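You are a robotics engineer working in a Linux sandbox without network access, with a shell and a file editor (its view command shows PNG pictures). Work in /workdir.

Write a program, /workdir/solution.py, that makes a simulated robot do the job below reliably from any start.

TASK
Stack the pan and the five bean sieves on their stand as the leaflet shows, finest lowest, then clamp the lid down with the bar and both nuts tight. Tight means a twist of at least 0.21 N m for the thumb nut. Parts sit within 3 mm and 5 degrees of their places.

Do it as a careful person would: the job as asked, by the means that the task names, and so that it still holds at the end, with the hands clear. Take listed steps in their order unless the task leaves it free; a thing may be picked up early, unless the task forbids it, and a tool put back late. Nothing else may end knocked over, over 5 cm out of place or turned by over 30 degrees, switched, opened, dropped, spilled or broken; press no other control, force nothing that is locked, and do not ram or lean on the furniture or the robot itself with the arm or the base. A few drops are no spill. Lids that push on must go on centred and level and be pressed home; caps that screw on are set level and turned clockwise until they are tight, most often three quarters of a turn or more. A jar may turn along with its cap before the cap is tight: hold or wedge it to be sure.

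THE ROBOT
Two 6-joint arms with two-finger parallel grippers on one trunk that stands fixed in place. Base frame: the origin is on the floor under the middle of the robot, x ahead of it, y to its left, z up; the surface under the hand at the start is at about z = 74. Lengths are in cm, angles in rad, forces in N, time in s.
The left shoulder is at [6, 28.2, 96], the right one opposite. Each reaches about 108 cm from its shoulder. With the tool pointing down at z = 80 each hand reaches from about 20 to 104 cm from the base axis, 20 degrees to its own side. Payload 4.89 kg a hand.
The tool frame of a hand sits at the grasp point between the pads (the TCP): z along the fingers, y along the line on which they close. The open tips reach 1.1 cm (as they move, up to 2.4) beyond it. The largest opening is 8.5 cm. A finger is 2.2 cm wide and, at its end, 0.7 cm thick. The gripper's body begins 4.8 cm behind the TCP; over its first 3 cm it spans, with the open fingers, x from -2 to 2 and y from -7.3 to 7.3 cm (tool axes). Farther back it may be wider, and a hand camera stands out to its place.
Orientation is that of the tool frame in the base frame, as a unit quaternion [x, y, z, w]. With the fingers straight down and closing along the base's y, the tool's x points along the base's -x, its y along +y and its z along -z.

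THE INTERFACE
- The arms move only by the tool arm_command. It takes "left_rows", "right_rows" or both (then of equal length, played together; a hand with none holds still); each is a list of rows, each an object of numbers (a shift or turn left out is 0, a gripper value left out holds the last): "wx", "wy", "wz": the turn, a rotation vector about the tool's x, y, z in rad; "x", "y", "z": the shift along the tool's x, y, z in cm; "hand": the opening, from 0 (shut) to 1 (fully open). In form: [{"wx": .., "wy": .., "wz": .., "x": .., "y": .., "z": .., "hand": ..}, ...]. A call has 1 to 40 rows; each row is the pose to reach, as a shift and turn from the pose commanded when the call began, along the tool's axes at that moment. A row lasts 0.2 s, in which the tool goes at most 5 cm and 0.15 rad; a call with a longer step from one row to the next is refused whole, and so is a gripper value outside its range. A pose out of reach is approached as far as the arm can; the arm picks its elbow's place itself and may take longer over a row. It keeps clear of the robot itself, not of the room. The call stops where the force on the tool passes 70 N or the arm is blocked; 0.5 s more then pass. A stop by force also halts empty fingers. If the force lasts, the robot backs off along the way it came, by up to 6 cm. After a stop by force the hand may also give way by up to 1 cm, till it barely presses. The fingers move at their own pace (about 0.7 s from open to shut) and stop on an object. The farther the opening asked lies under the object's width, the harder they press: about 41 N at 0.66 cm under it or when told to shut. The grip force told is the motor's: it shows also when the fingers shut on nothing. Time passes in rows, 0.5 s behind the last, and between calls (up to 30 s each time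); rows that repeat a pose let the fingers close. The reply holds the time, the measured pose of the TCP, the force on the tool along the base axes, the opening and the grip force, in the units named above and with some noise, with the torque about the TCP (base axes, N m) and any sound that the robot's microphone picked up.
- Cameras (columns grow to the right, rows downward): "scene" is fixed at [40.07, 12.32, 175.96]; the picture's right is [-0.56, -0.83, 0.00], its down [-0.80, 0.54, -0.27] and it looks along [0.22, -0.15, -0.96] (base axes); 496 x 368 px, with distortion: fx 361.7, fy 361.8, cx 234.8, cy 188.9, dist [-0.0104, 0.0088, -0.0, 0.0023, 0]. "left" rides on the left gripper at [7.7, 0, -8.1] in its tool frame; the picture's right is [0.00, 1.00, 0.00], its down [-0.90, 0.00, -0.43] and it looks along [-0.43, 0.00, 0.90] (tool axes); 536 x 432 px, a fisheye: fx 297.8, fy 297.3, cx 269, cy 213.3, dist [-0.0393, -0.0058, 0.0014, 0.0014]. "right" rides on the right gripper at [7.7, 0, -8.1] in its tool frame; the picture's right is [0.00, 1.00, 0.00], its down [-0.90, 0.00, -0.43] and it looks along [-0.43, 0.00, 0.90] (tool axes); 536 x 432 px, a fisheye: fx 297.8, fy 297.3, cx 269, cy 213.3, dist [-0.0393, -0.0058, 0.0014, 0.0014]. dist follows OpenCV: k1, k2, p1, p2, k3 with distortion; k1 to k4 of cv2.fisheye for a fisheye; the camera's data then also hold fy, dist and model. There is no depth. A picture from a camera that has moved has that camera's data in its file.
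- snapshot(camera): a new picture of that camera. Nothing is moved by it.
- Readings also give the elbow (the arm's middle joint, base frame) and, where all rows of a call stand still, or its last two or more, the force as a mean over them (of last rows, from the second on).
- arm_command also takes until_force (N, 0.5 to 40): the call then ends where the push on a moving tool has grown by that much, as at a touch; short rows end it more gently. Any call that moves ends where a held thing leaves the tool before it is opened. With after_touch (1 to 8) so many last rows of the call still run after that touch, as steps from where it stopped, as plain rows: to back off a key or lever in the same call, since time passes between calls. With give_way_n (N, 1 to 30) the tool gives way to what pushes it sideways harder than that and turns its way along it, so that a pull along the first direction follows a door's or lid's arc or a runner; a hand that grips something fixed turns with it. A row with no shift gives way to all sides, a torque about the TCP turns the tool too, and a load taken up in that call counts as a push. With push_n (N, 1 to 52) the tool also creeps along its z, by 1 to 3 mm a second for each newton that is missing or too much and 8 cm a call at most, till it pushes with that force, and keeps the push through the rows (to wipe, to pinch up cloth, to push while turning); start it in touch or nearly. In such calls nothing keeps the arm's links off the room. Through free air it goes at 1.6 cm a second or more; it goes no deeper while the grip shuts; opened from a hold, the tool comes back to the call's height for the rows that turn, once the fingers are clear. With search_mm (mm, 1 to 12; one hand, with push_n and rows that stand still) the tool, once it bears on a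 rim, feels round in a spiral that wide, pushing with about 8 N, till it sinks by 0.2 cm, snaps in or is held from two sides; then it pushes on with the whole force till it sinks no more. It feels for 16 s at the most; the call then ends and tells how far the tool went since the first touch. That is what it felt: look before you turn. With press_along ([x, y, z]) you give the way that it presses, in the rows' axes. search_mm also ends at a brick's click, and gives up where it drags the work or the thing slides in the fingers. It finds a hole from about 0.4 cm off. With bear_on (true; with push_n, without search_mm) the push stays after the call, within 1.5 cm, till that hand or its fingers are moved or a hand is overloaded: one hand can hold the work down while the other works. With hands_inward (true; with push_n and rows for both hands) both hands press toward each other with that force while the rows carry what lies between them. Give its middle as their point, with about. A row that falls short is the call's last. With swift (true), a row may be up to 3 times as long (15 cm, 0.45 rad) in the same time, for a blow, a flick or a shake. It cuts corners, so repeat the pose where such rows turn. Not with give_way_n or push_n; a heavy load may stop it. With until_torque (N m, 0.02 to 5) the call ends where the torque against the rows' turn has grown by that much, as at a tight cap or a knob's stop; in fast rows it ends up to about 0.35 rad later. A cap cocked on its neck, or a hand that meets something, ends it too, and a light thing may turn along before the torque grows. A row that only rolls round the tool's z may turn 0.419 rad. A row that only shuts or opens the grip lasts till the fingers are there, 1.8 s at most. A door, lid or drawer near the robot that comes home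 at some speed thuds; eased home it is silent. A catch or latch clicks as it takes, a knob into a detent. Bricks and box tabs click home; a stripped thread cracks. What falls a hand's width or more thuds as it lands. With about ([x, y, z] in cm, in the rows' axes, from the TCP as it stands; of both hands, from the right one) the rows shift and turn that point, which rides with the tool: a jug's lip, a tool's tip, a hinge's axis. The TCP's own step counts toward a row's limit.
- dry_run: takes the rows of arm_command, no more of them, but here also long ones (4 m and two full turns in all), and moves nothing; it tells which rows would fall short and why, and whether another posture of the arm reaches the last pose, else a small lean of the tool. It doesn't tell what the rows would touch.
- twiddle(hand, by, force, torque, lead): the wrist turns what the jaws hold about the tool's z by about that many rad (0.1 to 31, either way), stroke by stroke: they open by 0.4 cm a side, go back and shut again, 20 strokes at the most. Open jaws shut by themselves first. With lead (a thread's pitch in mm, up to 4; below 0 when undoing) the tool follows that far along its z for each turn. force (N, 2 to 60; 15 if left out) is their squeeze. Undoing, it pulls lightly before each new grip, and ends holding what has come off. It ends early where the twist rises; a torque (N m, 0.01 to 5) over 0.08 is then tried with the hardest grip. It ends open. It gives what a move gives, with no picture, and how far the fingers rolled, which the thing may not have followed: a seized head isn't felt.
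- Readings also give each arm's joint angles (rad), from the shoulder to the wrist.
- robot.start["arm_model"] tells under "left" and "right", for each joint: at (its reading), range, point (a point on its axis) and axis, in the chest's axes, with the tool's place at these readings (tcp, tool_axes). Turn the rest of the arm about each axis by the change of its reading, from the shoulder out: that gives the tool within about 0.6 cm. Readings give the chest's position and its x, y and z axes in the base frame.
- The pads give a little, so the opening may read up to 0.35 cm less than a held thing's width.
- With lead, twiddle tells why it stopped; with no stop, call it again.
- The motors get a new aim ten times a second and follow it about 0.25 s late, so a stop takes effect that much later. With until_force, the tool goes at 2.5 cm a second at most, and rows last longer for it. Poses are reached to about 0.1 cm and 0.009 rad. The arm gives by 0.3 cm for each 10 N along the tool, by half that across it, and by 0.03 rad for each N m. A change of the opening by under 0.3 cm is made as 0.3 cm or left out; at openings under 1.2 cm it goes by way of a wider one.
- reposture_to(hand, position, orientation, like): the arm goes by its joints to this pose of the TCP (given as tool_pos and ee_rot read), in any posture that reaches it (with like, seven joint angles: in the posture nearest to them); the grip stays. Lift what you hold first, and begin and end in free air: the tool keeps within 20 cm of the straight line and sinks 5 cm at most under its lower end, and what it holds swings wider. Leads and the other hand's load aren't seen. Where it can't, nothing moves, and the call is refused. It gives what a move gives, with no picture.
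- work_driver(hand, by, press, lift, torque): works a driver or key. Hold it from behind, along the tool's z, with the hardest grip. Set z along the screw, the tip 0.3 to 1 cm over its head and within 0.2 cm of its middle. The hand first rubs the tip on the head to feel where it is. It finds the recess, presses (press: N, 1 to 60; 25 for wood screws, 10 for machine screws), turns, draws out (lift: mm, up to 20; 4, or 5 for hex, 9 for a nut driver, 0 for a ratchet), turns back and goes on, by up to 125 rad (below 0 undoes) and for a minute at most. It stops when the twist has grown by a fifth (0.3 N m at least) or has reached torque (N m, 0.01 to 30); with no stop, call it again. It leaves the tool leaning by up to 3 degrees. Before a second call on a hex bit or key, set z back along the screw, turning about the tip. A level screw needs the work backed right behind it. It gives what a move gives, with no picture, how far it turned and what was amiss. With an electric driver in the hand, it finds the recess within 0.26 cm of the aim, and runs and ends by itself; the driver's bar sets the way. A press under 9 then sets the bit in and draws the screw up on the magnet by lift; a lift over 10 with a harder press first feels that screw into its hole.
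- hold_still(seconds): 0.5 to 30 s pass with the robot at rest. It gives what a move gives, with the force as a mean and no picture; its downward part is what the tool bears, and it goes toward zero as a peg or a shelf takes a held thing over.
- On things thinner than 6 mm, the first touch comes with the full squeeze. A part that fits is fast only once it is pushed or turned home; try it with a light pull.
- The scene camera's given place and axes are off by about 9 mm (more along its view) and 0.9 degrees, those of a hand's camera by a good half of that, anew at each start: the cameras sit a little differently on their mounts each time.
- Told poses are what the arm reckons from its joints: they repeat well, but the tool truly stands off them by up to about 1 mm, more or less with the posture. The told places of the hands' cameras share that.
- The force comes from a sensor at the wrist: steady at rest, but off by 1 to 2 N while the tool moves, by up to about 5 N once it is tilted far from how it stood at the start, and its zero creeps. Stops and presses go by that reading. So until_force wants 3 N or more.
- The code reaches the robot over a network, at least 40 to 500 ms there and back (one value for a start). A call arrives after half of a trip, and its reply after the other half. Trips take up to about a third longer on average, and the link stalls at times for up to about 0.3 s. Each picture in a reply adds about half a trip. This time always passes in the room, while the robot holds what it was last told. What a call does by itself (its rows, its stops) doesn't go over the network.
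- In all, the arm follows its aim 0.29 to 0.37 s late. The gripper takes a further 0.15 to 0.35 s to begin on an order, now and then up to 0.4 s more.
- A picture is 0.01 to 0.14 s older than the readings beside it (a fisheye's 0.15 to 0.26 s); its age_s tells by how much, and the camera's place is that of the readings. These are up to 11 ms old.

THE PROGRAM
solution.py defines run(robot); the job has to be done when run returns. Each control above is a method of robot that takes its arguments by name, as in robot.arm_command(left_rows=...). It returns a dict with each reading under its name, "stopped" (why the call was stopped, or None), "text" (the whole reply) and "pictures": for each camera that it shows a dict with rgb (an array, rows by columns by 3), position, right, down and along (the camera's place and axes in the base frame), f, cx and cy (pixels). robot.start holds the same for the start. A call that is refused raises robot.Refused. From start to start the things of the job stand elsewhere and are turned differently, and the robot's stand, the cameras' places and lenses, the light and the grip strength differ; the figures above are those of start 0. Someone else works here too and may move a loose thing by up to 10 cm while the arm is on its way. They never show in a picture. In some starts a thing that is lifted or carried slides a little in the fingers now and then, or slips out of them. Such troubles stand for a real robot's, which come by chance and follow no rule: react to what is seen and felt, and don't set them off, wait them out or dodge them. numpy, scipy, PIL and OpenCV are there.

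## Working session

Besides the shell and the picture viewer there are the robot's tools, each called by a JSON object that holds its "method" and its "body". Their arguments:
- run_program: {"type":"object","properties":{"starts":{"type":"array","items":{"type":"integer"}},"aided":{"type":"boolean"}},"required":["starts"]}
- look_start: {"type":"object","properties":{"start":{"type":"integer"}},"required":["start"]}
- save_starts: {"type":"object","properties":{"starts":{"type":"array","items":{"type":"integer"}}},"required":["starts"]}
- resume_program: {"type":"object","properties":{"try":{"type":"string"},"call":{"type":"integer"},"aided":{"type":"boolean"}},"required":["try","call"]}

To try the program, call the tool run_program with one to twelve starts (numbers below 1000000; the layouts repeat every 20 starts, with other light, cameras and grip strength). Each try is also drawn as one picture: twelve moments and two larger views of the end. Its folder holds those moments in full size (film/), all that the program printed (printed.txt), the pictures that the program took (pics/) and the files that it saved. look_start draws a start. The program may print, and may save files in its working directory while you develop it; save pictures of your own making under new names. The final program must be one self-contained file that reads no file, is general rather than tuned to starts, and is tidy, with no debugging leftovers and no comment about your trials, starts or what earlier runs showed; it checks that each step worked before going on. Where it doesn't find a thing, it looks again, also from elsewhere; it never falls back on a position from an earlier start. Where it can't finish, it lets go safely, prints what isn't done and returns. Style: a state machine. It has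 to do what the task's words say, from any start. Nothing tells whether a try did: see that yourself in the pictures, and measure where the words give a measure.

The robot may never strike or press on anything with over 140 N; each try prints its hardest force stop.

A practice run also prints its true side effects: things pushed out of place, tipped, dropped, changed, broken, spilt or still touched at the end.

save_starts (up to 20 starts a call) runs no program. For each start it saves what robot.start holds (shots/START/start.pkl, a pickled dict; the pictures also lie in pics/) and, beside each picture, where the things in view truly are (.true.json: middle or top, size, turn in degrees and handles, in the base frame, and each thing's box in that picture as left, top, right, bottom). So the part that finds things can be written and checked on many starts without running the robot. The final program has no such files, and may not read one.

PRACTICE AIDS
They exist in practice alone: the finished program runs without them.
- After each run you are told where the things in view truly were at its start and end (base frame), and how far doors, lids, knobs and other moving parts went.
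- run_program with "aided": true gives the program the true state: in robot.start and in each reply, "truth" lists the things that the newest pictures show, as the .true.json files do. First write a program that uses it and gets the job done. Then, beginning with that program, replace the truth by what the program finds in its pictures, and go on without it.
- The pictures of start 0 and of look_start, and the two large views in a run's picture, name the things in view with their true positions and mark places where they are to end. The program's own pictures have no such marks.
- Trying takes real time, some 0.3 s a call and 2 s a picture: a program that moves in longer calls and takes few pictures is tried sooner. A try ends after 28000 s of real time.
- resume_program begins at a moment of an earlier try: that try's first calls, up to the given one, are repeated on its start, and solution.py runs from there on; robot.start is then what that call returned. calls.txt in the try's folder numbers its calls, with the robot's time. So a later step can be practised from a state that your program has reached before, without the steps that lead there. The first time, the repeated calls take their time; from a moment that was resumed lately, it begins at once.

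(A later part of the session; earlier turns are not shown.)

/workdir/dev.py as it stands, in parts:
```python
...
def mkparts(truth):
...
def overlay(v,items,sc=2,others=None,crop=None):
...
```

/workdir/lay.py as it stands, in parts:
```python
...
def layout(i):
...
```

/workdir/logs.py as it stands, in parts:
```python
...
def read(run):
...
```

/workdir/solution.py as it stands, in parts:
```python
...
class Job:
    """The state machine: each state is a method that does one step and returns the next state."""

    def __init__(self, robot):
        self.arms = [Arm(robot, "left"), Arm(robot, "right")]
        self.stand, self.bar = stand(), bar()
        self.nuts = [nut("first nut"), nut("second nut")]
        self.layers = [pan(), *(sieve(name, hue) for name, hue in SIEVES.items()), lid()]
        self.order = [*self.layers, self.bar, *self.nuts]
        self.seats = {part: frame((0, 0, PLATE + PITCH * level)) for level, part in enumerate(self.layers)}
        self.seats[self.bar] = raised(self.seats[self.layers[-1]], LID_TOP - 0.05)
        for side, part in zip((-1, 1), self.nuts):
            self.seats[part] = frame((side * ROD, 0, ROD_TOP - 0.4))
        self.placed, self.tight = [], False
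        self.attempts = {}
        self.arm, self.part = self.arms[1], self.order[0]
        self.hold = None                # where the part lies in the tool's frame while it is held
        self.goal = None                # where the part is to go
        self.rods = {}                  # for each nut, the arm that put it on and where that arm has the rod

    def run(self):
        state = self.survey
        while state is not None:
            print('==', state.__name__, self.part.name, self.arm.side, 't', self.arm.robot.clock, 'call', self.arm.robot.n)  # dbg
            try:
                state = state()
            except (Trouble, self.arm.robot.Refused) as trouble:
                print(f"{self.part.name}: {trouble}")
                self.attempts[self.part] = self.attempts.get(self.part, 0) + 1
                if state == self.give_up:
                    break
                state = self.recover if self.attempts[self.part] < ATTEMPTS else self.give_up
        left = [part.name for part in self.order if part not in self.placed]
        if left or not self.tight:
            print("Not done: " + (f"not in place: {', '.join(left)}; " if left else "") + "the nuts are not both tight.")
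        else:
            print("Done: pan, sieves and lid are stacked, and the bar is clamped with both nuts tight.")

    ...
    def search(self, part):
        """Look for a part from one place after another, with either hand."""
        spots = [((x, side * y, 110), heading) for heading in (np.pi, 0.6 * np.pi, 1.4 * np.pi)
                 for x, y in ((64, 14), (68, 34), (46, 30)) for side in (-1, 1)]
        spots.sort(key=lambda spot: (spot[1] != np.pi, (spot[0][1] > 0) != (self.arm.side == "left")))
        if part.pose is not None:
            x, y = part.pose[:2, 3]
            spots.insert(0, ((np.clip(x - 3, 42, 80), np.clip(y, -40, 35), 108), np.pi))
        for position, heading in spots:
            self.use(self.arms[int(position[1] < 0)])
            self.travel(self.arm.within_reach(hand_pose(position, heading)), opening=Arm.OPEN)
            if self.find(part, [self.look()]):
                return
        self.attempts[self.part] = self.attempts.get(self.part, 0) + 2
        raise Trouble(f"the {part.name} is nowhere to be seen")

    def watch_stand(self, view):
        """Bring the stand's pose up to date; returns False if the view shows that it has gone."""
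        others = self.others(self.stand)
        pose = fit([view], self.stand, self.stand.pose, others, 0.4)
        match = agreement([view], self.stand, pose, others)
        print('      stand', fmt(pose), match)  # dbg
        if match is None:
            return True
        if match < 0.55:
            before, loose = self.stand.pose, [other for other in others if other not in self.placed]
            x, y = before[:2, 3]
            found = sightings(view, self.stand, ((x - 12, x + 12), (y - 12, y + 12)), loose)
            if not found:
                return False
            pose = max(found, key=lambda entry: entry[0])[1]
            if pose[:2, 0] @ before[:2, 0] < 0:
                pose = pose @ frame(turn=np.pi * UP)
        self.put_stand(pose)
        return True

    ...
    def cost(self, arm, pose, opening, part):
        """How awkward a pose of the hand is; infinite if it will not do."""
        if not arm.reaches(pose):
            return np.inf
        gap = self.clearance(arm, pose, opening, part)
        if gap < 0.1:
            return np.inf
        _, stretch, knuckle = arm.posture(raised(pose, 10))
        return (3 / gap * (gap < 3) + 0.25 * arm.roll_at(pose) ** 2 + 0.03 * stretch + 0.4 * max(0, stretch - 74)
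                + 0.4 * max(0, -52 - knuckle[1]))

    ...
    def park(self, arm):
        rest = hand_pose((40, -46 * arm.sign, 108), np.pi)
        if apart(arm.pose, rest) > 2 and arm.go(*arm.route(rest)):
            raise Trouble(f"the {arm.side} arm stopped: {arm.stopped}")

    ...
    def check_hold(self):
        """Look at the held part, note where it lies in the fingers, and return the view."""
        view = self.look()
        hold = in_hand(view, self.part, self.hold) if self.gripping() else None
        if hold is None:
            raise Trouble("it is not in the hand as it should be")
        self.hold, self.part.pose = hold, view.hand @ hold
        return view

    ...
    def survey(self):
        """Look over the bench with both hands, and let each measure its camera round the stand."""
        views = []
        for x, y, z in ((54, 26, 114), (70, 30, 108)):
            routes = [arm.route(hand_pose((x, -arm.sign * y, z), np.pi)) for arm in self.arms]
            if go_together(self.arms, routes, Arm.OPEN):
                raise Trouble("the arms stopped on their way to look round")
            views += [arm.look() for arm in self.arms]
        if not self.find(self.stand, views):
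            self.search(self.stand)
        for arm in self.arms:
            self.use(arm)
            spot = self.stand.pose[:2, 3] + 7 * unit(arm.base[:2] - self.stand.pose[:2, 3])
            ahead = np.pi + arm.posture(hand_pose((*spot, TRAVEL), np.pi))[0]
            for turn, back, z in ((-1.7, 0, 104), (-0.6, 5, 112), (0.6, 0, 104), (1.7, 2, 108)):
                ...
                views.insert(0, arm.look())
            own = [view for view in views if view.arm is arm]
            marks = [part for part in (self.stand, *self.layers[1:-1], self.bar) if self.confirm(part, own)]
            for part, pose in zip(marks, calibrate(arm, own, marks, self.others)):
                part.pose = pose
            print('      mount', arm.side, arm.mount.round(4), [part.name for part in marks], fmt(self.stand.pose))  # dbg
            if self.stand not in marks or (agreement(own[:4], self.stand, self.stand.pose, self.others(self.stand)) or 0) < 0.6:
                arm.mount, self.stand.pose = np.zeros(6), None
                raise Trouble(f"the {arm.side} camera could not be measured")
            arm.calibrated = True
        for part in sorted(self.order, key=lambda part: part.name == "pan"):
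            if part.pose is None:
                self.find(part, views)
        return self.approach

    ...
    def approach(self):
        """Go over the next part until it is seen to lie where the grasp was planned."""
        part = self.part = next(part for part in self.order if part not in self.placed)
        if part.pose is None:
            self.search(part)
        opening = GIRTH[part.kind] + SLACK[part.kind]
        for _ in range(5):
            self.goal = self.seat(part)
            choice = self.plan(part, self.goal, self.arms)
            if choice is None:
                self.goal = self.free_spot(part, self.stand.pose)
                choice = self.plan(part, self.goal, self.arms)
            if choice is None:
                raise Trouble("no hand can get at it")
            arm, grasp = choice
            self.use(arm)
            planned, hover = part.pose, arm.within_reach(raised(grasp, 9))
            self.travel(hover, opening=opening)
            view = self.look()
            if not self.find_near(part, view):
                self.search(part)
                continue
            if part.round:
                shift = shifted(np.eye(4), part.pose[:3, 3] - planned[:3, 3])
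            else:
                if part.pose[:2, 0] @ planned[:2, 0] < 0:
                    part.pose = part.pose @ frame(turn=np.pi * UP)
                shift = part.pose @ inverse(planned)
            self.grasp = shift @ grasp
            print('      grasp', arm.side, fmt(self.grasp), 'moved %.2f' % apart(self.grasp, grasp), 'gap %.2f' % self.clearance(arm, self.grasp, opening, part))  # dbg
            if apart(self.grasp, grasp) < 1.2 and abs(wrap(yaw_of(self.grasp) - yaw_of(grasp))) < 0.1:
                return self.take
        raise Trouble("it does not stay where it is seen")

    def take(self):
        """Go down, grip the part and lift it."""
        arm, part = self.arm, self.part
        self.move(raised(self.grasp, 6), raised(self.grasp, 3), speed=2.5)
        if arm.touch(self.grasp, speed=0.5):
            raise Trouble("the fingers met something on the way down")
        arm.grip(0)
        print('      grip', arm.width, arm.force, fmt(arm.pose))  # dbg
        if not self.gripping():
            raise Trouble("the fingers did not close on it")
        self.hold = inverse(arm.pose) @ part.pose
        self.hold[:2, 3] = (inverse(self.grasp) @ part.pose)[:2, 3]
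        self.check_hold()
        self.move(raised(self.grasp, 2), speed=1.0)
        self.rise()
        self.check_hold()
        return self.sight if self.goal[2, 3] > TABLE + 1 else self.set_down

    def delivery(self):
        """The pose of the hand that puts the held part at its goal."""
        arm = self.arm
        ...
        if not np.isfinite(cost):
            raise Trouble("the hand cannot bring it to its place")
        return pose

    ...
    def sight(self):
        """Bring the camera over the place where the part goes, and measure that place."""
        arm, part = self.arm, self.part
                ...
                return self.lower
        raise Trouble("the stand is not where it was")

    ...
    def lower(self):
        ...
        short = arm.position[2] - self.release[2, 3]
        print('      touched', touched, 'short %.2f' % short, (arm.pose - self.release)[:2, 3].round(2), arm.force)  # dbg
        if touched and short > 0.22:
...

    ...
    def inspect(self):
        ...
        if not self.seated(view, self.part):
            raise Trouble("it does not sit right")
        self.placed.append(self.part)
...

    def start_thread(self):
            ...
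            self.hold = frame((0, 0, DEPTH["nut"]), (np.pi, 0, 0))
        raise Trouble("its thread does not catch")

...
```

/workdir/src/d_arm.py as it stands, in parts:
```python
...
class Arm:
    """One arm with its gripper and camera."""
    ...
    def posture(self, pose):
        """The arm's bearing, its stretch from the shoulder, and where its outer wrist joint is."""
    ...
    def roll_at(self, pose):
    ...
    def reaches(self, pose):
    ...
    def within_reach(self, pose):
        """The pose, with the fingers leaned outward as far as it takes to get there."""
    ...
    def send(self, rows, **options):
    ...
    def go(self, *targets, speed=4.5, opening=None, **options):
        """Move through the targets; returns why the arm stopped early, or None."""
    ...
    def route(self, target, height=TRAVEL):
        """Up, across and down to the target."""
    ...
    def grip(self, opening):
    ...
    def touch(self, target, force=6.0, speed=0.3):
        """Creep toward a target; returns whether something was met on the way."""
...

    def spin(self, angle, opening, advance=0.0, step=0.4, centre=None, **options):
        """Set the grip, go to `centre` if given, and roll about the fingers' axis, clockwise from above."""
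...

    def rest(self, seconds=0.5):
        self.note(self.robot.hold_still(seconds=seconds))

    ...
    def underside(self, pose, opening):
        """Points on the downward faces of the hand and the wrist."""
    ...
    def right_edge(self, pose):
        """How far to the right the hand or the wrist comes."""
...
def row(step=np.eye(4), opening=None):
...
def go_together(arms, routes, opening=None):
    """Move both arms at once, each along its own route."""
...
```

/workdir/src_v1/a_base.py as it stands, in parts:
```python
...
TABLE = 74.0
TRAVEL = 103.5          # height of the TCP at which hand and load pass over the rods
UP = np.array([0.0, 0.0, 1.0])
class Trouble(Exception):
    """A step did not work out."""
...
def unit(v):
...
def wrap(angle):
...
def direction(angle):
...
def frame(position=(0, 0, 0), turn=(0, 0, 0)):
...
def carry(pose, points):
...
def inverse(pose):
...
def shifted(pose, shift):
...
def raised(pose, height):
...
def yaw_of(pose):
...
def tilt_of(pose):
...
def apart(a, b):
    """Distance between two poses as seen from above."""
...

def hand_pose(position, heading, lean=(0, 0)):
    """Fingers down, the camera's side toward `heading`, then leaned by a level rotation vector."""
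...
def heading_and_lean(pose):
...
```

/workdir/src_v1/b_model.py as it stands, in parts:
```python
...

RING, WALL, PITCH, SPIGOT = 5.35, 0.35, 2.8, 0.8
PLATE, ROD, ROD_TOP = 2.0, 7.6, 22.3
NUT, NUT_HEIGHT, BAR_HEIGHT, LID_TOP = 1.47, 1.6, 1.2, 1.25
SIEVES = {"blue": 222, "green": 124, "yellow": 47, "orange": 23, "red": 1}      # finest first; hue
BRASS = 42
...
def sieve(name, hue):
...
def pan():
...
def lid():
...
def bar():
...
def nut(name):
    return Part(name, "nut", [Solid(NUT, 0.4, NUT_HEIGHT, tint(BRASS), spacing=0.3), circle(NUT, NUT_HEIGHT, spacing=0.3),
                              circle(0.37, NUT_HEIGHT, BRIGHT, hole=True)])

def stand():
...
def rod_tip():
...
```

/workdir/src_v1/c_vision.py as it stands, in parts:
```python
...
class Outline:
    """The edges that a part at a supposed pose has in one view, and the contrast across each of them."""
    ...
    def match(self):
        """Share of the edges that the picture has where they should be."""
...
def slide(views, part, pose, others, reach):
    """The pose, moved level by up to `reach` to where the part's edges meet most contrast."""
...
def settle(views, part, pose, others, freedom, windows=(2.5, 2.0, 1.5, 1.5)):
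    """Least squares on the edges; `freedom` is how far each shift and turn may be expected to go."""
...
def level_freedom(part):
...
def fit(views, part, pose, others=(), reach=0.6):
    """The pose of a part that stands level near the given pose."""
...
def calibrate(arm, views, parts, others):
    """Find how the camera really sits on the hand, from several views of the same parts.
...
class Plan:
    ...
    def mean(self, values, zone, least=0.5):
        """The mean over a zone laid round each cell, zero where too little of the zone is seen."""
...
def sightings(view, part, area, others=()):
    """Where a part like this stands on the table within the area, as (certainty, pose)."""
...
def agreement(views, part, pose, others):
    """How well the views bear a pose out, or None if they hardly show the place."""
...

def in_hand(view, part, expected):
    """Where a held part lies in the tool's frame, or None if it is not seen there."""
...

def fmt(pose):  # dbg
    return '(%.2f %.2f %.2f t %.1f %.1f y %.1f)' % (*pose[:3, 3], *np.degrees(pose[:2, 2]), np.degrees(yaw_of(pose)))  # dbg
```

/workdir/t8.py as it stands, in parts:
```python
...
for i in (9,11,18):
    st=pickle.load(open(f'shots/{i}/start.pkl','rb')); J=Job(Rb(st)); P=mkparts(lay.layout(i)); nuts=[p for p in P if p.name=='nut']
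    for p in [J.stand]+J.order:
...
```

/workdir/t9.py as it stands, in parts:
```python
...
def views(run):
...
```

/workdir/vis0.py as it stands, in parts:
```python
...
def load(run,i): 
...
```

View /workdir/v/a.png

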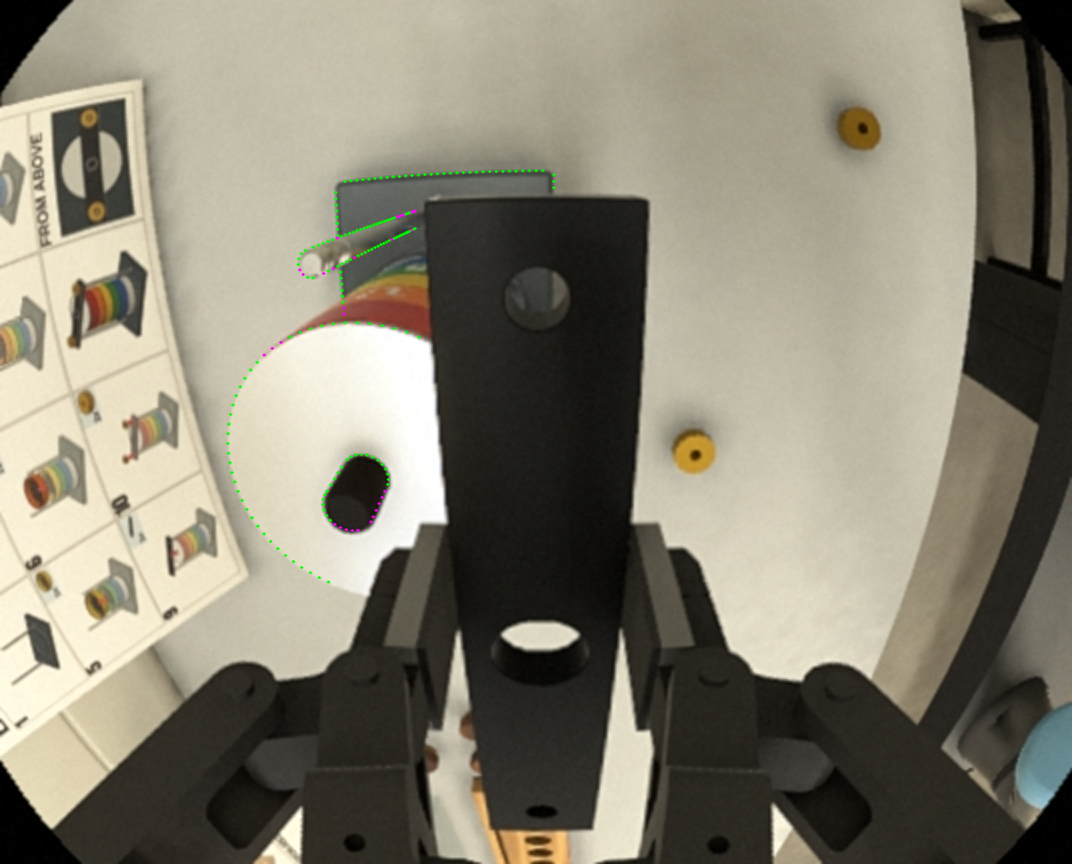

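```bash
cd /workdir && cat > t10.py <<'E'
from t9 import *
V=views('008_start0'); ks=sorted(V); print(ks)
cv2.imwrite('v/a.png',np.hstack([cv2.resize(V[k].rgb[...,::-1],None,fx=1.4,fy=1.4) for k in (51,57)]) if 51 in V and 57 in V else np.hstack([cv2.resize(V[k].rgb[...,::-1],None,fx=1.4,fy=1.4) for k in (ks[15],ks[17])]))
E
python3 t10.py; grep -n -B12 -A22 searched runs/008_start3/printed.txt | cut -c1-170
```

```text
[3, 5, 8, 10, 14, 17, 20, 23, 27, 30, 33, 36, 39, 44, 48, 51, 54, 61, 65, 70, 74, 77, 80, 87, 91, 96, 100, 103, 106, 113, 117, 122, 126, 129, 132, 139, 142, 147, 151, 154, 157, 164, 167, 172, 176, 179, 182, 189, 193, 198, 202, 205, 208, 215, 218, 223, 227, 230, 233, 240, 243, 248, 252, 255, 258, 303, 308, 312, 315, 318, 583]
72-      in hand green (-0.05 -5.16 3.97 t 0.0 0.3 y -135.0) 0.83 | loose (-0.08 -5.18 3.98 t 0.3 0.3 y -135.0) 0.83 
73-== sight green right t 165.3 call 98
74-      in hand green (0.15 -4.91 3.97 t 0.0 0.3 y -135.0) 0.41 | loose (0.13 -4.95 4.20 t 0.5 -0.8 y -135.0) 0.72 LOOSE
75-      stand (64.82 -6.51 74.00 t 0.0 0.0 y 91.6) 0.9095022624434389
76-      below blue (64.86 -6.47 78.80 t 0.0 0.0 y 91.6) 0.6526315789473685 off [0.04 0.04]
77-== lower green right t 170.2 call 101
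78-      in hand green (0.12 -4.96 4.21 t 0.5 -0.9 y -135.0) 0.73 | loose (0.06 -5.11 4.43 t 0.6 -0.6 y -135.0) 0.94 LOOSE
79-      stand (64.81 -6.49 74.00 t 0.0 0.0 y 91.6) 0.9680851063829787
80-      below blue (64.81 -6.46 78.80 t 0.0 0.0 y 91.6) 0.851063829787234 off [0.   0.03]
81-      over [ 0.04 -0.02  1.41] [ 0.26  0.61 -1.22]
82-   [107 t=180.2 arm_command stopped: stopped in row 9 (right hand): the force on the tool changed by as much as was asked; the commanded pose now lies on the row's lin
83-      touched True short 0.23 [-0.02  0.05] [0.4 0.3 0.9]
84:      searched short 0.15 [-0.5  -0.46] [-1.03  0.07  6.81]
85-== inspect green right t 200.7 call 109
86-      stand (64.80 -6.50 74.00 t 0.0 0.0 y 91.6) 0.8793774319066148
87-      seated green (-0.01 0.18 -0.02 t -0.2 -0.2 y -0.0) 0.9
88-== approach green right t 204.0 call 112
89-      find yellow 0.89 (77.37 20.07 74.00 t 0.0 0.0 y 0.0)
90-      grasp left (72.89 17.48 78.00 t 0.0 0.0 y 120.0) moved 0.27 gap 5.61
91-== take yellow left t 213.8 call 116
92-      grip 0.43 [ 0.78 -0.5   0.15] (72.88 17.49 78.02 t -0.2 -0.0 y 119.9)
93-      in hand yellow (0.03 5.03 4.01 t 0.1 -0.1 y 119.9) 1.00 | loose (0.03 5.02 3.98 t 0.3 0.1 y 119.9) 1.00 
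94-      in hand yellow (0.02 5.04 4.01 t 0.1 -0.1 y 119.9) 0.99 | loose (0.00 5.05 4.03 t 0.4 0.2 y 119.9) 0.99 
95-== sight yellow left t 228.1 call 125
96-      in hand yellow (-0.02 5.00 4.01 t 0.1 -0.1 y 119.9) 0.97 | loose (-0.03 4.99 3.99 t 0.3 0.3 y 119.9) 0.97 
97-      stand (64.64 -6.35 74.00 t 0.0 0.0 y 91.7) 0.9366515837104072
98-      below green (64.46 -6.43 81.60 t 0.0 0.0 y 91.7) 0.9381443298969072 off [-0.18 -0.07]
99-== lower yellow left t 232.9 call 128
100-      in hand yellow (-0.05 4.98 4.01 t 0.1 -0.1 y 119.9) 0.99 | loose (-0.06 4.96 3.98 t 0.3 0.4 y 119.9) 1.00 
101-      stand (64.65 -6.33 74.00 t 0.0 0.0 y 91.9) 0.909952606635071
102-      below green (64.47 -6.40 81.60 t 0.0 0.0 y 91.9) 0.9375 off [-0.19 -0.07]
103-      over [-0.03  0.01  1.45] [ 0.79 -0.11 -0.39]
104-   [134 t=243.1 arm_command stopped: stopped in row 11 (left hand): the force on the tool changed by as much as was asked; the commanded pose now lies on the row's li
105-      touched True short 0.00 [ 0.04 -0.05] [-0.3  0.8  1. ]
106-== inspect yellow left t 245.2 call 135
```

View /workdir/v/a.png

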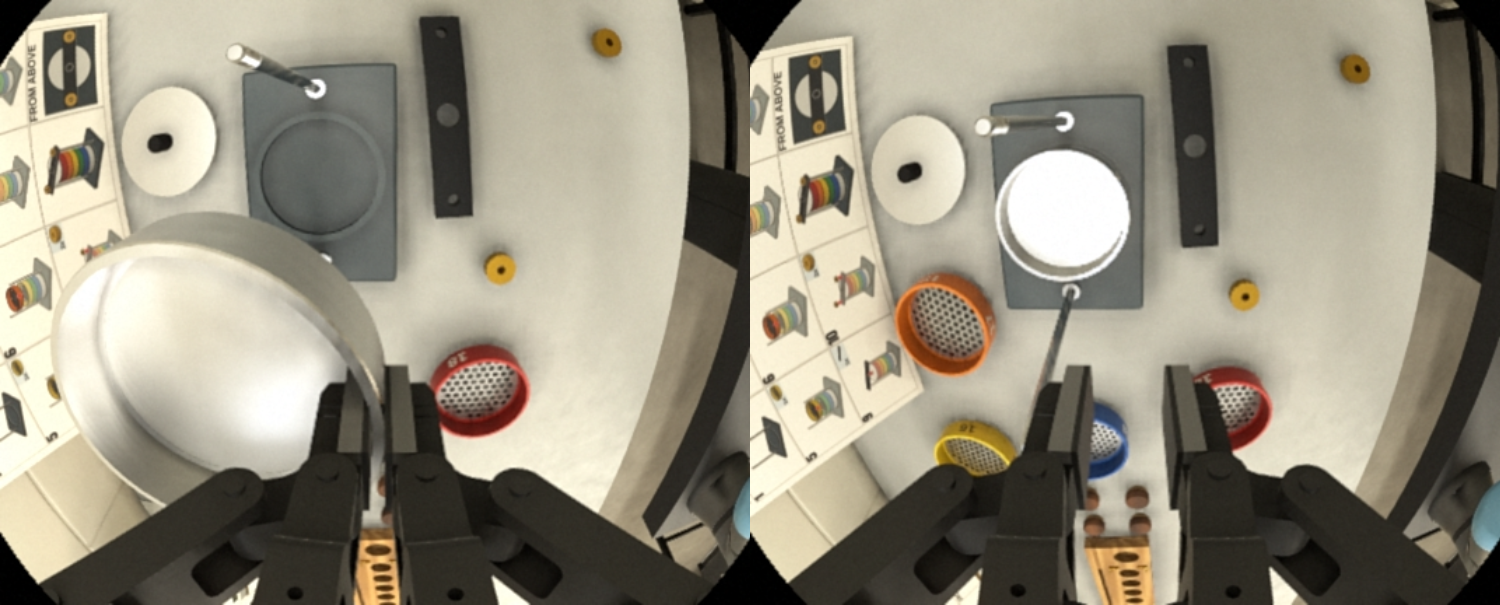

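```bash
cd /workdir && python3 - <<'E'
import re
p='src/d_arm.py'; s=open(p).read()
a=s.index('    def spin('); b=s.index('    def rest(')
s=s[:a]+'''    def spin(self, angle, opening, advance=0.0, step=0.4, start=None, pivot=0.0, **options):
        """Go to `start` if given, set the grip, and roll clockwise about an axis `pivot` ahead of the TCP."""
        first = np.eye(4) if start is None else inverse(self.pose) @ start
        axis = frame((pivot, 0, 0))
        rows = [row(first @ axis @ frame(advance * share * UP, angle * share * UP) @ inverse(axis), opening)
                for share in np.linspace(0, 1, int(abs(angle) / step) + 2)]
        return self.send([row(first), *rows], **options)

'''+s[b:]
s=s.rstrip()+'\n\n\n'
open(p,'w').write(s)

p='src/c_vision.py'; s=open(p).read()
a=s.index('def in_hand('); b=s.index('def fmt(')
s=s[:a]+'''def match(view, part, pose, others=()):
    return Outline(view, part, pose, others).match()


def best_of(view, part, trials, others, reach):
    """The best pose, free to tilt and rise, that can be reached from several trial poses."""
    trials = [slide([view], part, trial, others, reach) for trial in trials]
    trials.sort(key=lambda trial: -match(view, part, trial, others))
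    freedom = (0.5, 0.5, 0.5, 0.1, 0.1, 0 if part.round else 0.03)
    poses = [settle([view], part, trial, others, freedom, (4, 3, 2, 1.5, 1.5)) for trial in trials[:3]]
    return max(poses, key=lambda pose: match(view, part, pose, others))


def in_hand(view, part, expected):
    """Where a held part lies in the tool's frame, or None if it is not seen there."""
    def slipped(sink, angle=0.0):
        pads = frame((0, 0, 1.5))
        return view.hand @ pads @ frame(sink * UP, (0, angle, 0)) @ inverse(pads) @ expected

    firm = settle([view], part, slide([view], part, slipped(0), (), 0.3), (),
                  (0.3, 0.3, 0.02, 0.003, 0.003, 0 if part.round else 0.03))
    loose = best_of(view, part, [slipped(sink) for sink in (0, 0.3, 0.6, 0.9, 1.2)], (), 0.4)
    if match(view, part, loose) < 0.75:
        trials = [slipped(sink, angle) for sink in (0, 0.4, 0.8) for angle in np.arange(-0.42, 0.43, 0.07)]
        loose = best_of(view, part, [loose, *trials], (), 0.7)
    gain, change = match(view, part, loose) - match(view, part, firm), inverse(firm) @ loose
    pose = loose if gain > 0.12 or (gain > 0.02 and (change[2, 3] < -0.15 or tilt_of(change) > 0.03)) else firm
    print('      in hand', part.name, fmt(inverse(view.hand) @ firm), '%.2f' % match(view, part, firm), '| loose', fmt(inverse(view.hand) @ loose), '%.2f' % match(view, part, loose), 'LOOSE' if pose is loose else '')  # dbg
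    return inverse(view.hand) @ pose if match(view, part, pose) > 0.45 else None


'''+s[b:]
s=s.rstrip()+'\n\n\n'
open(p,'w').write(s)
E
cat > t11.py <<'E'
from t9 import *
import io,contextlib
for run in ('008_start0','008_start2','008_start3','008_start5'):
    V=views(run); print(run)
    hold=None; last=None
    for c in sorted(V):
        v=V[c]; w=v.s['read'][v.side+'_width']; g=v.s['read'][v.side+'_gripper_force']
        if g<10 or c<38: last=None; continue
        P=[p for p in mkparts(v.s['truth']) if np.linalg.norm((inverse(v.hand)@p.pose)[:3,3]-(0,0,3))<6 and p.kind!='stand']
        P=[p for p in P if abs({'ring':.45,'lid':1.8,'bar':3.4,'nut':2.95}[p.kind]-w)<.3]
        if not P: print(c,'none'); continue
        p=min(P,key=lambda p:abs((inverse(v.hand)@p.pose)[2,3]-3.5))
        true=inverse(v.hand)@p.pose
        if last!=p.name: hold=true; last=p.name
        f=io.StringIO()
        with contextlib.redirect_stdout(f): h=in_hand(v,p,hold)
        t=f.getvalue().strip()
        if 'LOOSE' in t or h is None or abs(h[2,3]-true[2,3])>.15: print(c,t,'true',true[:3,3].round(2))
        if h is not None: hold=h
E
cp src/e_job.py /tmp/e_old.py; time python3 t11.py
```

```text
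008_start0
312 in hand nut (-0.07 -0.06 2.82 t 0.0 -0.1 y 107.1) 0.89 | loose (-0.17 -0.06 2.91 t 2.1 -0.1 y 107.0) 0.94 LOOSE true [0.06 0.02 2.82]
008_start2
008_start3
101 in hand green (0.13 -4.89 3.97 t 0.0 0.3 y -30.0) 0.46 | loose (0.06 -5.20 4.59 t 0.3 -0.1 y -30.0) 0.93 LOOSE true [ 0.03 -5.08  4.64]
190 in hand red (0.11 -5.07 3.92 t -0.1 0.3 y -108.9) 0.88 | loose (0.07 -5.13 4.02 t 0.3 0.1 y -108.9) 0.90 true [-0.06 -5.18  4.08]
266 in hand nut (-0.09 0.05 2.82 t 0.2 -0.2 y -162.9) 0.89 | loose (-0.18 0.03 2.89 t 2.5 0.0 y -162.9) 0.92 LOOSE true [0.11 0.05 2.87]
008_start5
262 in hand nut (-0.02 -0.05 2.83 t 0.2 0.3 y -155.9) 0.89 | loose (-0.20 -0.06 2.99 t 2.5 0.6 y -155.9) 0.94 LOOSE true [ 0.04 -0.04  2.83]
265 in hand nut (-0.20 -0.03 2.99 t 2.5 0.6 y -155.9) 0.95 | loose (-0.18 -0.04 2.96 t 2.8 0.9 y -155.9) 0.97 true [ 0.02 -0.1   2.83]
308 in hand nut (0.02 -0.00 2.84 t -0.2 0.1 y -79.7) 0.89 | loose (-0.17 0.01 3.00 t 1.8 -0.2 y -79.7) 0.95 LOOSE true [ 0.03 -0.13  2.89]
real	0m13.263s
user	0m14.197s
sys	0m0.785s
```

```bash
cd /workdir && cat > t11.py <<'E'
from t9 import *
import io,contextlib
for run in ('008_start0','008_start2','008_start3','008_start5'):
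    V=views(run); print(run); E={}
    hold=None; last=None
    for c in sorted(V):
        v=V[c]; w=v.s['read'][v.side+'_width']; g=v.s['read'][v.side+'_gripper_force']
        if g<10 or c<38: last=None; continue
        P=[p for p in mkparts(v.s['truth']) if np.linalg.norm((inverse(v.hand)@p.pose)[:3,3]-(0,0,3))<6 and p.kind!='stand']
        P=[p for p in P if abs({'ring':.45,'lid':1.8,'bar':3.4,'nut':2.95}[p.kind]-w)<.3]
        if not P: continue
        p=min(P,key=lambda p:abs((inverse(v.hand)@p.pose)[2,3]-3.5))
        true=inverse(v.hand)@p.pose
        h=inverse(v.hand)@settle([v],p,slide([v],p,p.pose,(),.3),(),(0.3, 0.3, 0.02, 0.003, 0.003,0))
        E.setdefault((p.kind,v.side),[]).append((h-true)[:3,3])
        if p.kind=='nut' and run=='008_start0' and c==252: cv2.imwrite('v/a.png',overlay(v,[(p,v.hand@h)],sc=6,crop=(200,180,340,320)))
    for k,e in E.items(): print('  ',k,len(e),np.mean(e,0).round(2),np.std(e,0).round(2))
E
python3 t11.py
```

```text
008_start0
   ('ring', 'right') 8 [-0.04 -0.13 -0.  ] [0.05 0.03 0.  ]
   ('ring', 'left') 16 [-0.05  0.12 -0.  ] [0.09 0.07 0.  ]
   ('lid', 'right') 4 [-0.04 -0.05 -0.01] [0.03 0.04 0.  ]
   ('bar', 'right') 4 [-0.03 -0.06 -0.01] [0.03 0.02 0.  ]
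   ('nut', 'right') 8 [-0.16 -0.07 -0.  ] [0.05 0.02 0.  ]
008_start2
   ('ring', 'right') 8 [-0.1   0.06 -0.  ] [0.02 0.04 0.  ]
   ('ring', 'left') 16 [-0.13 -0.05 -0.  ] [0.07 0.1  0.  ]
   ('lid', 'right') 4 [-0.01  0.15 -0.01] [0.02 0.02 0.  ]
   ('bar', 'right') 4 [-0.08  0.14 -0.01] [0.04 0.02 0.  ]
   ('nut', 'right') 8 [-0.1   0.18 -0.  ] [0.04 0.02 0.  ]
008_start3
   ('ring', 'right') 12 [ 0.02 -0.11 -0.  ] [0.04 0.05 0.  ]
   ('ring', 'left') 12 [ 0.1   0.02 -0.  ] [0.04 0.05 0.  ]
   ('lid', 'right') 4 [-0.03 -0.06 -0.01] [0.03 0.03 0.  ]
   ('bar', 'right') 4 [ 0.1  -0.05 -0.01] [0.01 0.07 0.  ]
   ('nut', 'right') 8 [-0.17 -0.03 -0.  ] [0.04 0.03 0.  ]
008_start5
   ('ring', 'right') 12 [-0.07  0.03 -0.  ] [0.03 0.03 0.  ]
   ('ring', 'left') 12 [-0.17  0.11 -0.  ] [0.09 0.13 0.  ]
   ('lid', 'right') 4 [ 0.01  0.11 -0.01] [0.03 0.02 0.  ]
   ('bar', 'right') 4 [ 0.03  0.07 -0.  ] [0.03 0.03 0.  ]
   ('nut', 'right') 8 [-0.06  0.05 -0.  ] [0.01 0.05 0.  ]
```

View /workdir/v/a.png

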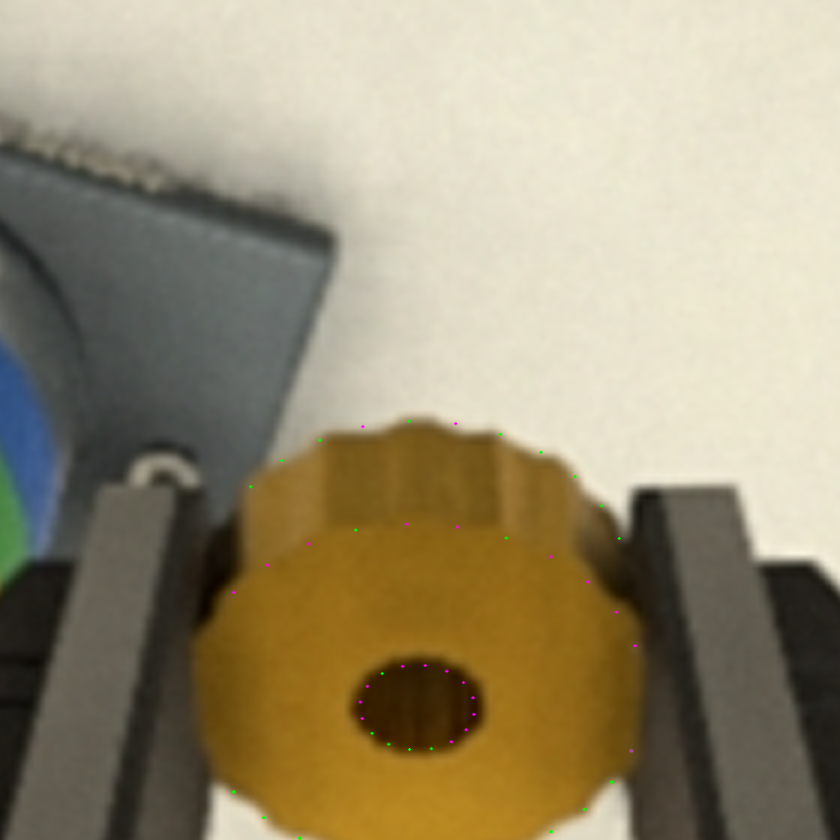

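```bash
cd /workdir && sed -i 's/circle(0.37, NUT_HEIGHT/circle(0.42, NUT_HEIGHT/' src/b_model.py && python3 t11.py | grep nut; sed -i 's/NUT, NUT_HEIGHT, BAR_HEIGHT, LID_TOP = 1.47/NUT, NUT_HEIGHT, BAR_HEIGHT, LID_TOP = 1.44/' src/b_model.py;  python3 t11.py | grep nut
```

```text
   ('nut', 'right') 8 [-0.16 -0.07 -0.  ] [0.04 0.02 0.  ]
   ('nut', 'right') 8 [-0.09  0.19  0.  ] [0.04 0.03 0.  ]
   ('nut', 'right') 8 [-0.16 -0.04 -0.  ] [0.03 0.03 0.  ]
   ('nut', 'right') 8 [-0.06  0.05 -0.  ] [0.02 0.05 0.  ]
   ('nut', 'right') 8 [-0.16 -0.06 -0.  ] [0.04 0.02 0.  ]
   ('nut', 'right') 8 [-0.1   0.18 -0.  ] [0.04 0.03 0.  ]
   ('nut', 'right') 8 [-0.17 -0.05 -0.  ] [0.03 0.02 0.  ]
   ('nut', 'right') 8 [-0.07  0.05 -0.  ] [0.02 0.05 0.  ]
```

View /workdir/v/a.png

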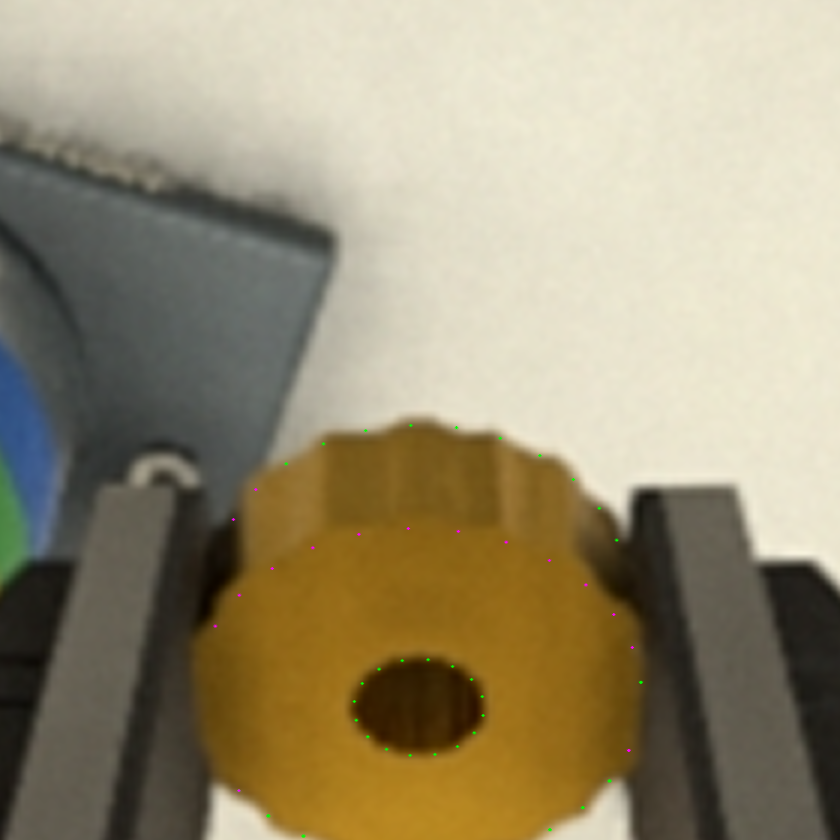

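```bash
cd /workdir && sed -i 's/NUT, NUT_HEIGHT, BAR_HEIGHT, LID_TOP = 1.44/NUT, NUT_HEIGHT, BAR_HEIGHT, LID_TOP = 1.46/' src/b_model.py && python3 - <<'E'
p='src/c_vision.py'; s=open(p).read()
s=s.replace("""    pose = loose if gain > 0.12 or (gain > 0.02 and (change[2, 3] < -0.15 or tilt_of(change) > 0.03)) else firm
""","""    clear = part.kind != "nut" and (change[2, 3] < -0.15 or tilt_of(change) > 0.03)
    pose = loose if gain > (0.02 if clear else 0.12) else firm
""")
open(p,'w').write(s)
E
cat > src/e_job.py <<'E'
# ---------------------------------------------------------------- the job

BENCH = ((26, 100), (-64, 40))                                  # where loose parts are looked for
DEPTH = {"ring": 3.8, "lid": 4.1, "bar": 2.6, "nut": 2.8}       # height of the TCP over the foot of a gripped part
GIRTH = {"ring": 0.45, "lid": 1.8, "bar": 3.4, "nut": 2.95}     # opening when it is gripped
OPENING = {"ring": 2.05, "lid": 3.6, "bar": 4.3, "nut": 4.2}    # opening on the way down to it
ENTRY = {"ring": SPIGOT, "lid": SPIGOT, "bar": 2.3, "nut": 0.4}  # how far it slides into or over its seat
LEAD = 0.125 / (2 * np.pi)                                      # a nut's advance for each rad
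FREE_RUN = 35.0                                                 # rad that a nut turns and is still just clear of the bar
TWIST_AIM, TWIST_LEAST = 0.36, 0.27                             # N m; both leave a margin over the 0.21 asked for
ATTEMPTS = 7


def lowest(entries):
    return min(entries, key=lambda entry: entry[0])


class Thread:
    """A nut on its rod: the arm that works it, where that arm has its axis, and how far it has run."""

    def __init__(self, arm, axis):
        self.arm, self.axis = arm, axis
        self.turned, self.caught, self.down, self.tight = 0.0, False, False, False

    def hand(self, heading):
        foot = max(ROD_TOP - ENTRY["nut"] - LEAD * self.turned, BAR_SEAT + BAR_HEIGHT)
        return hand_pose((*self.axis, TABLE + foot + DEPTH["nut"]), heading)


class Job:
    """The state machine: each state is a method that does one step and returns the next state."""

    def __init__(self, robot):
        self.arms = [Arm(robot, "left"), Arm(robot, "right")]
        self.stand, self.bar = stand(), bar()
        self.nuts = [nut("first nut"), nut("second nut")]
        self.layers = [pan(), *(sieve(name, hue) for name, hue in SIEVES.items()), lid()]
        self.order = [*self.layers, self.bar, *self.nuts]
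        self.seats = {part: frame((0, 0, PLATE + PITCH * level)) for level, part in enumerate(self.layers)}
        self.seats[self.bar] = frame((0, 0, BAR_SEAT))
        for side, part in zip((-1, 1), self.nuts):
            self.seats[part] = frame((side * ROD, 0, ROD_TOP - ENTRY["nut"]))
        self.placed, self.threads, self.checked = [], {}, False
        self.attempts = dict.fromkeys(self.order, 0)
        self.arm, self.part = self.arms[1], self.order[0]
        self.grasp = None               # pose of the hand that takes the part
        self.hold = None                # where the part lies in the tool's frame while it is held
        self.goal = None                # where the part is to go
        self.release = None             # pose of the hand that puts it there
        self.drag = None                # shift that frees a hemmed-in part
        self.bumps = []                 # grasps that ran into something
        self.wall = -60.0               # how far to the right the arms may go

    def run(self):
        state = self.survey
        while state is not None:
            print('==', state.__name__, self.part.name, self.arm.side, 't', self.arm.robot.clock, 'call', self.arm.robot.n)  # dbg
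            try:
                state = state()
            except (Trouble, self.arm.robot.Refused) as trouble:
                print(f"{self.part.name}: {trouble}")
                self.attempts[self.part] += 1
                if self.attempts[self.part] > ATTEMPTS + 2:
                    break
                state = self.recover if self.attempts[self.part] < ATTEMPTS else self.give_up
        self.report()

    def report(self):
        undone = [f"the {part.name} is not in place" for part in self.order if part not in self.placed]
        undone += [f"the {part.name} is not tight" for part, thread in self.threads.items() if not thread.tight]
        if undone:
            print("Not done: " + "; ".join(undone) + ".")
        elif not self.checked:
            print("All is stacked and both nuts are tight, but the last look did not bear that out.")
        else:
            print("Done: pan, sieves and lid are stacked, and the bar is clamped with both nuts tight.")

    # ------------------------------------------------------------ keeping track of things

    def others(self, part=None):
        return [other for other in (self.stand, *self.order) if other is not part and other.pose is not None]

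    def unstacked(self, part=None):
        return [other for other in self.others(part) if other not in self.placed]

    def seat(self, part):
        return self.stand.pose @ self.seats[part]

    def on_stack(self, part, pose):
        return apart(pose, self.stand.pose) < ROD + 1 and pose[2, 3] > self.seat(part)[2, 3] - 1

    def put_stand(self, pose):
        self.stand.pose = pose
        for part in self.placed:
            part.pose = self.seat(part)

    def look(self):
        view = self.arm.look()
        if self.hold is not None:
            self.part.pose = view.hand @ self.hold
        return view

    def find(self, part, views, area=BENCH):
        """Look for a part on the table; sets its pose and returns whether it was found."""
        others = self.others(part)
        best = (0.3 if part.name == "pan" else 0.4, None)
        for view in views:
            own = [other for other in views if other.arm is view.arm and view.arm.calibrated]
            for certainty, pose in sightings(view, part, area, others):
                if len(own) > 1:
                    pose = fit(own, part, pose, others, 0.3)
                    certainty *= min(1.0, (agreement(own, part, pose, others) or 0.0) / 0.7) ** 2
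                if part.pose is not None and apart(pose, part.pose) < 1.5:
                    certainty += 0.15
                best = max(best, (certainty, pose), key=lambda entry: entry[0])
            if best[0] > 0.55:
                break
        print('      find', part.name, '%.2f' % best[0], fmt(best[1]) if best[1] is not None else None)  # dbg
        if best[1] is not None:
            part.pose = best[1]
        return best[1] is not None

    def find_near(self, part, view, span=12):
        x, y = part.pose[:2, 3]
        return self.find(part, [view], ((x - span, x + span), (y - span, y + span)))

    def find_on_stack(self, part, view):
        """Look for a part that lies on top of the stack, seated or askew."""
        seat, others = self.seat(part), self.unstacked(part)
        trials = [raised(seat, lift) for lift in (0, ENTRY[part.kind])]
        trials += [seat @ frame(0.5 * UP, 0.1 * direction(k * np.pi / 3)) for k in range(6)]
        pose = best_of(view, part, trials, others, 0.5 if part.kind == "nut" else 2.0)
        found = (agreement([view], part, pose, others) or 0) > 0.6 and pose[2, 3] > seat[2, 3] - 0.5
        print('      on stack', part.name, fmt(inverse(seat) @ pose), agreement([view], part, pose, others))  # dbg
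        if found:
            part.pose = pose
        return found

    def search(self, part):
        """Look for a part from one place after another, with either hand."""
        spots = [((x, side * y, 110), heading) for heading in (np.pi, 0.6 * np.pi, 1.4 * np.pi)
                 for x, y in ((64, 14), (68, 34), (46, 30)) for side in (-1, 1)]
        spots.sort(key=lambda spot: (spot[1] != np.pi, (spot[0][1] > 0) != (self.arm.side == "left")))
        if part.pose is not None:
            x, y = part.pose[:2, 3]
            spots.insert(0, ((np.clip(x - 3, 42, 80), np.clip(y, -40, 35), 108), np.pi))
        for position, heading in spots:
            self.use(self.arms[int(position[1] < 0)])
            self.travel(self.arm.within_reach(hand_pose(position, heading)), opening=Arm.OPEN)
            if self.find(part, [self.look()]):
                return
        self.attempts[self.part] += 2
        raise Trouble(f"the {part.name} is nowhere to be seen")

    def watch_stand(self, view):
        """Bring the stand's pose up to date; returns False if the view shows that it has gone."""
        others = self.others(self.stand)
        pose = fit([view], self.stand, self.stand.pose, others, 0.4)
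        share = agreement([view], self.stand, pose, others)
        print('      stand', fmt(pose), share)  # dbg
        if share is None:
            return True
        if share < 0.55:
            before = self.stand.pose
            x, y = before[:2, 3]
            found = sightings(view, self.stand, ((x - 12, x + 12), (y - 12, y + 12)), self.unstacked(self.stand))
            if not found:
                return False
            pose = facing(max(found, key=lambda entry: entry[0])[1], before)
        self.put_stand(pose)
        return True

    def seated(self, view, part, seat):
        others = self.unstacked(part) + [other for other in self.nuts if other in self.placed and other is not part]
        pose = fit([view], part, seat, others, 0.3)
        pose = settle([view], part, pose, others, level_freedom(part) + (0, 0, 0.3, 0.05, 0.05, 0))
        error, share = inverse(seat) @ pose, agreement([view], part, pose, others) or 0
        print('      seated', part.name, fmt(error), share)  # dbg
        return (share > 0.45 and np.linalg.norm(error[:2, 3]) < 0.4 and abs(error[2, 3]) < 0.35
                and tilt_of(error) < (0.1 if part.kind == "nut" else 0.04))

    # ------------------------------------------------------------ planning

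    def clearance(self, arm, pose, part, place):
        """The least gap between the hand and the other parts, on the way down to a part at some place."""
        points = arm.underside(pose, OPENING[part.kind])
        return gap_to(points, self.unstacked(part) if self.on_stack(part, place) else self.others(part))

    def cost(self, arm, pose, part, place):
        """How awkward a pose of the hand is; infinite if it will not do."""
        if not arm.reaches(pose) or arm.right_edge(pose) < self.wall:
            return np.inf
        gap = self.clearance(arm, pose, part, place)
        if gap < 0.2:
            return np.inf
        stretch = arm.posture(raised(pose, 10))[1]
        bumped = sum(np.exp(-(apart(pose, bump) / 3) ** 2 - (2 * np.sin(yaw_of(pose) - yaw_of(bump))) ** 2) for bump in self.bumps)
        return (3 / gap * (gap < 3) + 0.25 * arm.roll_at(pose) ** 2 + 0.03 * stretch + 0.4 * max(0, stretch - 74)
                + 0.4 * max(0, -58 - arm.right_edge(pose)) + 6 * bumped)

    def grasps(self, part, place, makeshift=False):
        """(cost, pose) for the ways to grip a part; makeshift ones serve only to drag it."""
        headings = np.arange(24) * np.pi / 12 - yaw_of(place) if part.round else (0, np.pi)
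        offsets = {"ring": [(0, side * (RING - WALL / 2), 0) for side in (-1, 1)],
                   "bar": [(x, 0, 0) for x in ((0, -4, 4, -7, 7) if makeshift else (0, -2, 2, -4, 4))]}
        leans = (0, -0.3, 0.3) if makeshift else (0,)
        return [(0.5 * abs(offset[0]) + 5 * abs(lean), place @ hand_pose((DEPTH[part.kind] + 0.2 * makeshift) * UP, heading)
                 @ frame(offset) @ frame(2 * UP, (0, lean, 0)) @ frame(-2 * UP))
                for heading in headings for offset in offsets.get(part.kind, [(0, 0, 0)]) for lean in leans]

    def deliveries(self, arm, part, hold, goal):
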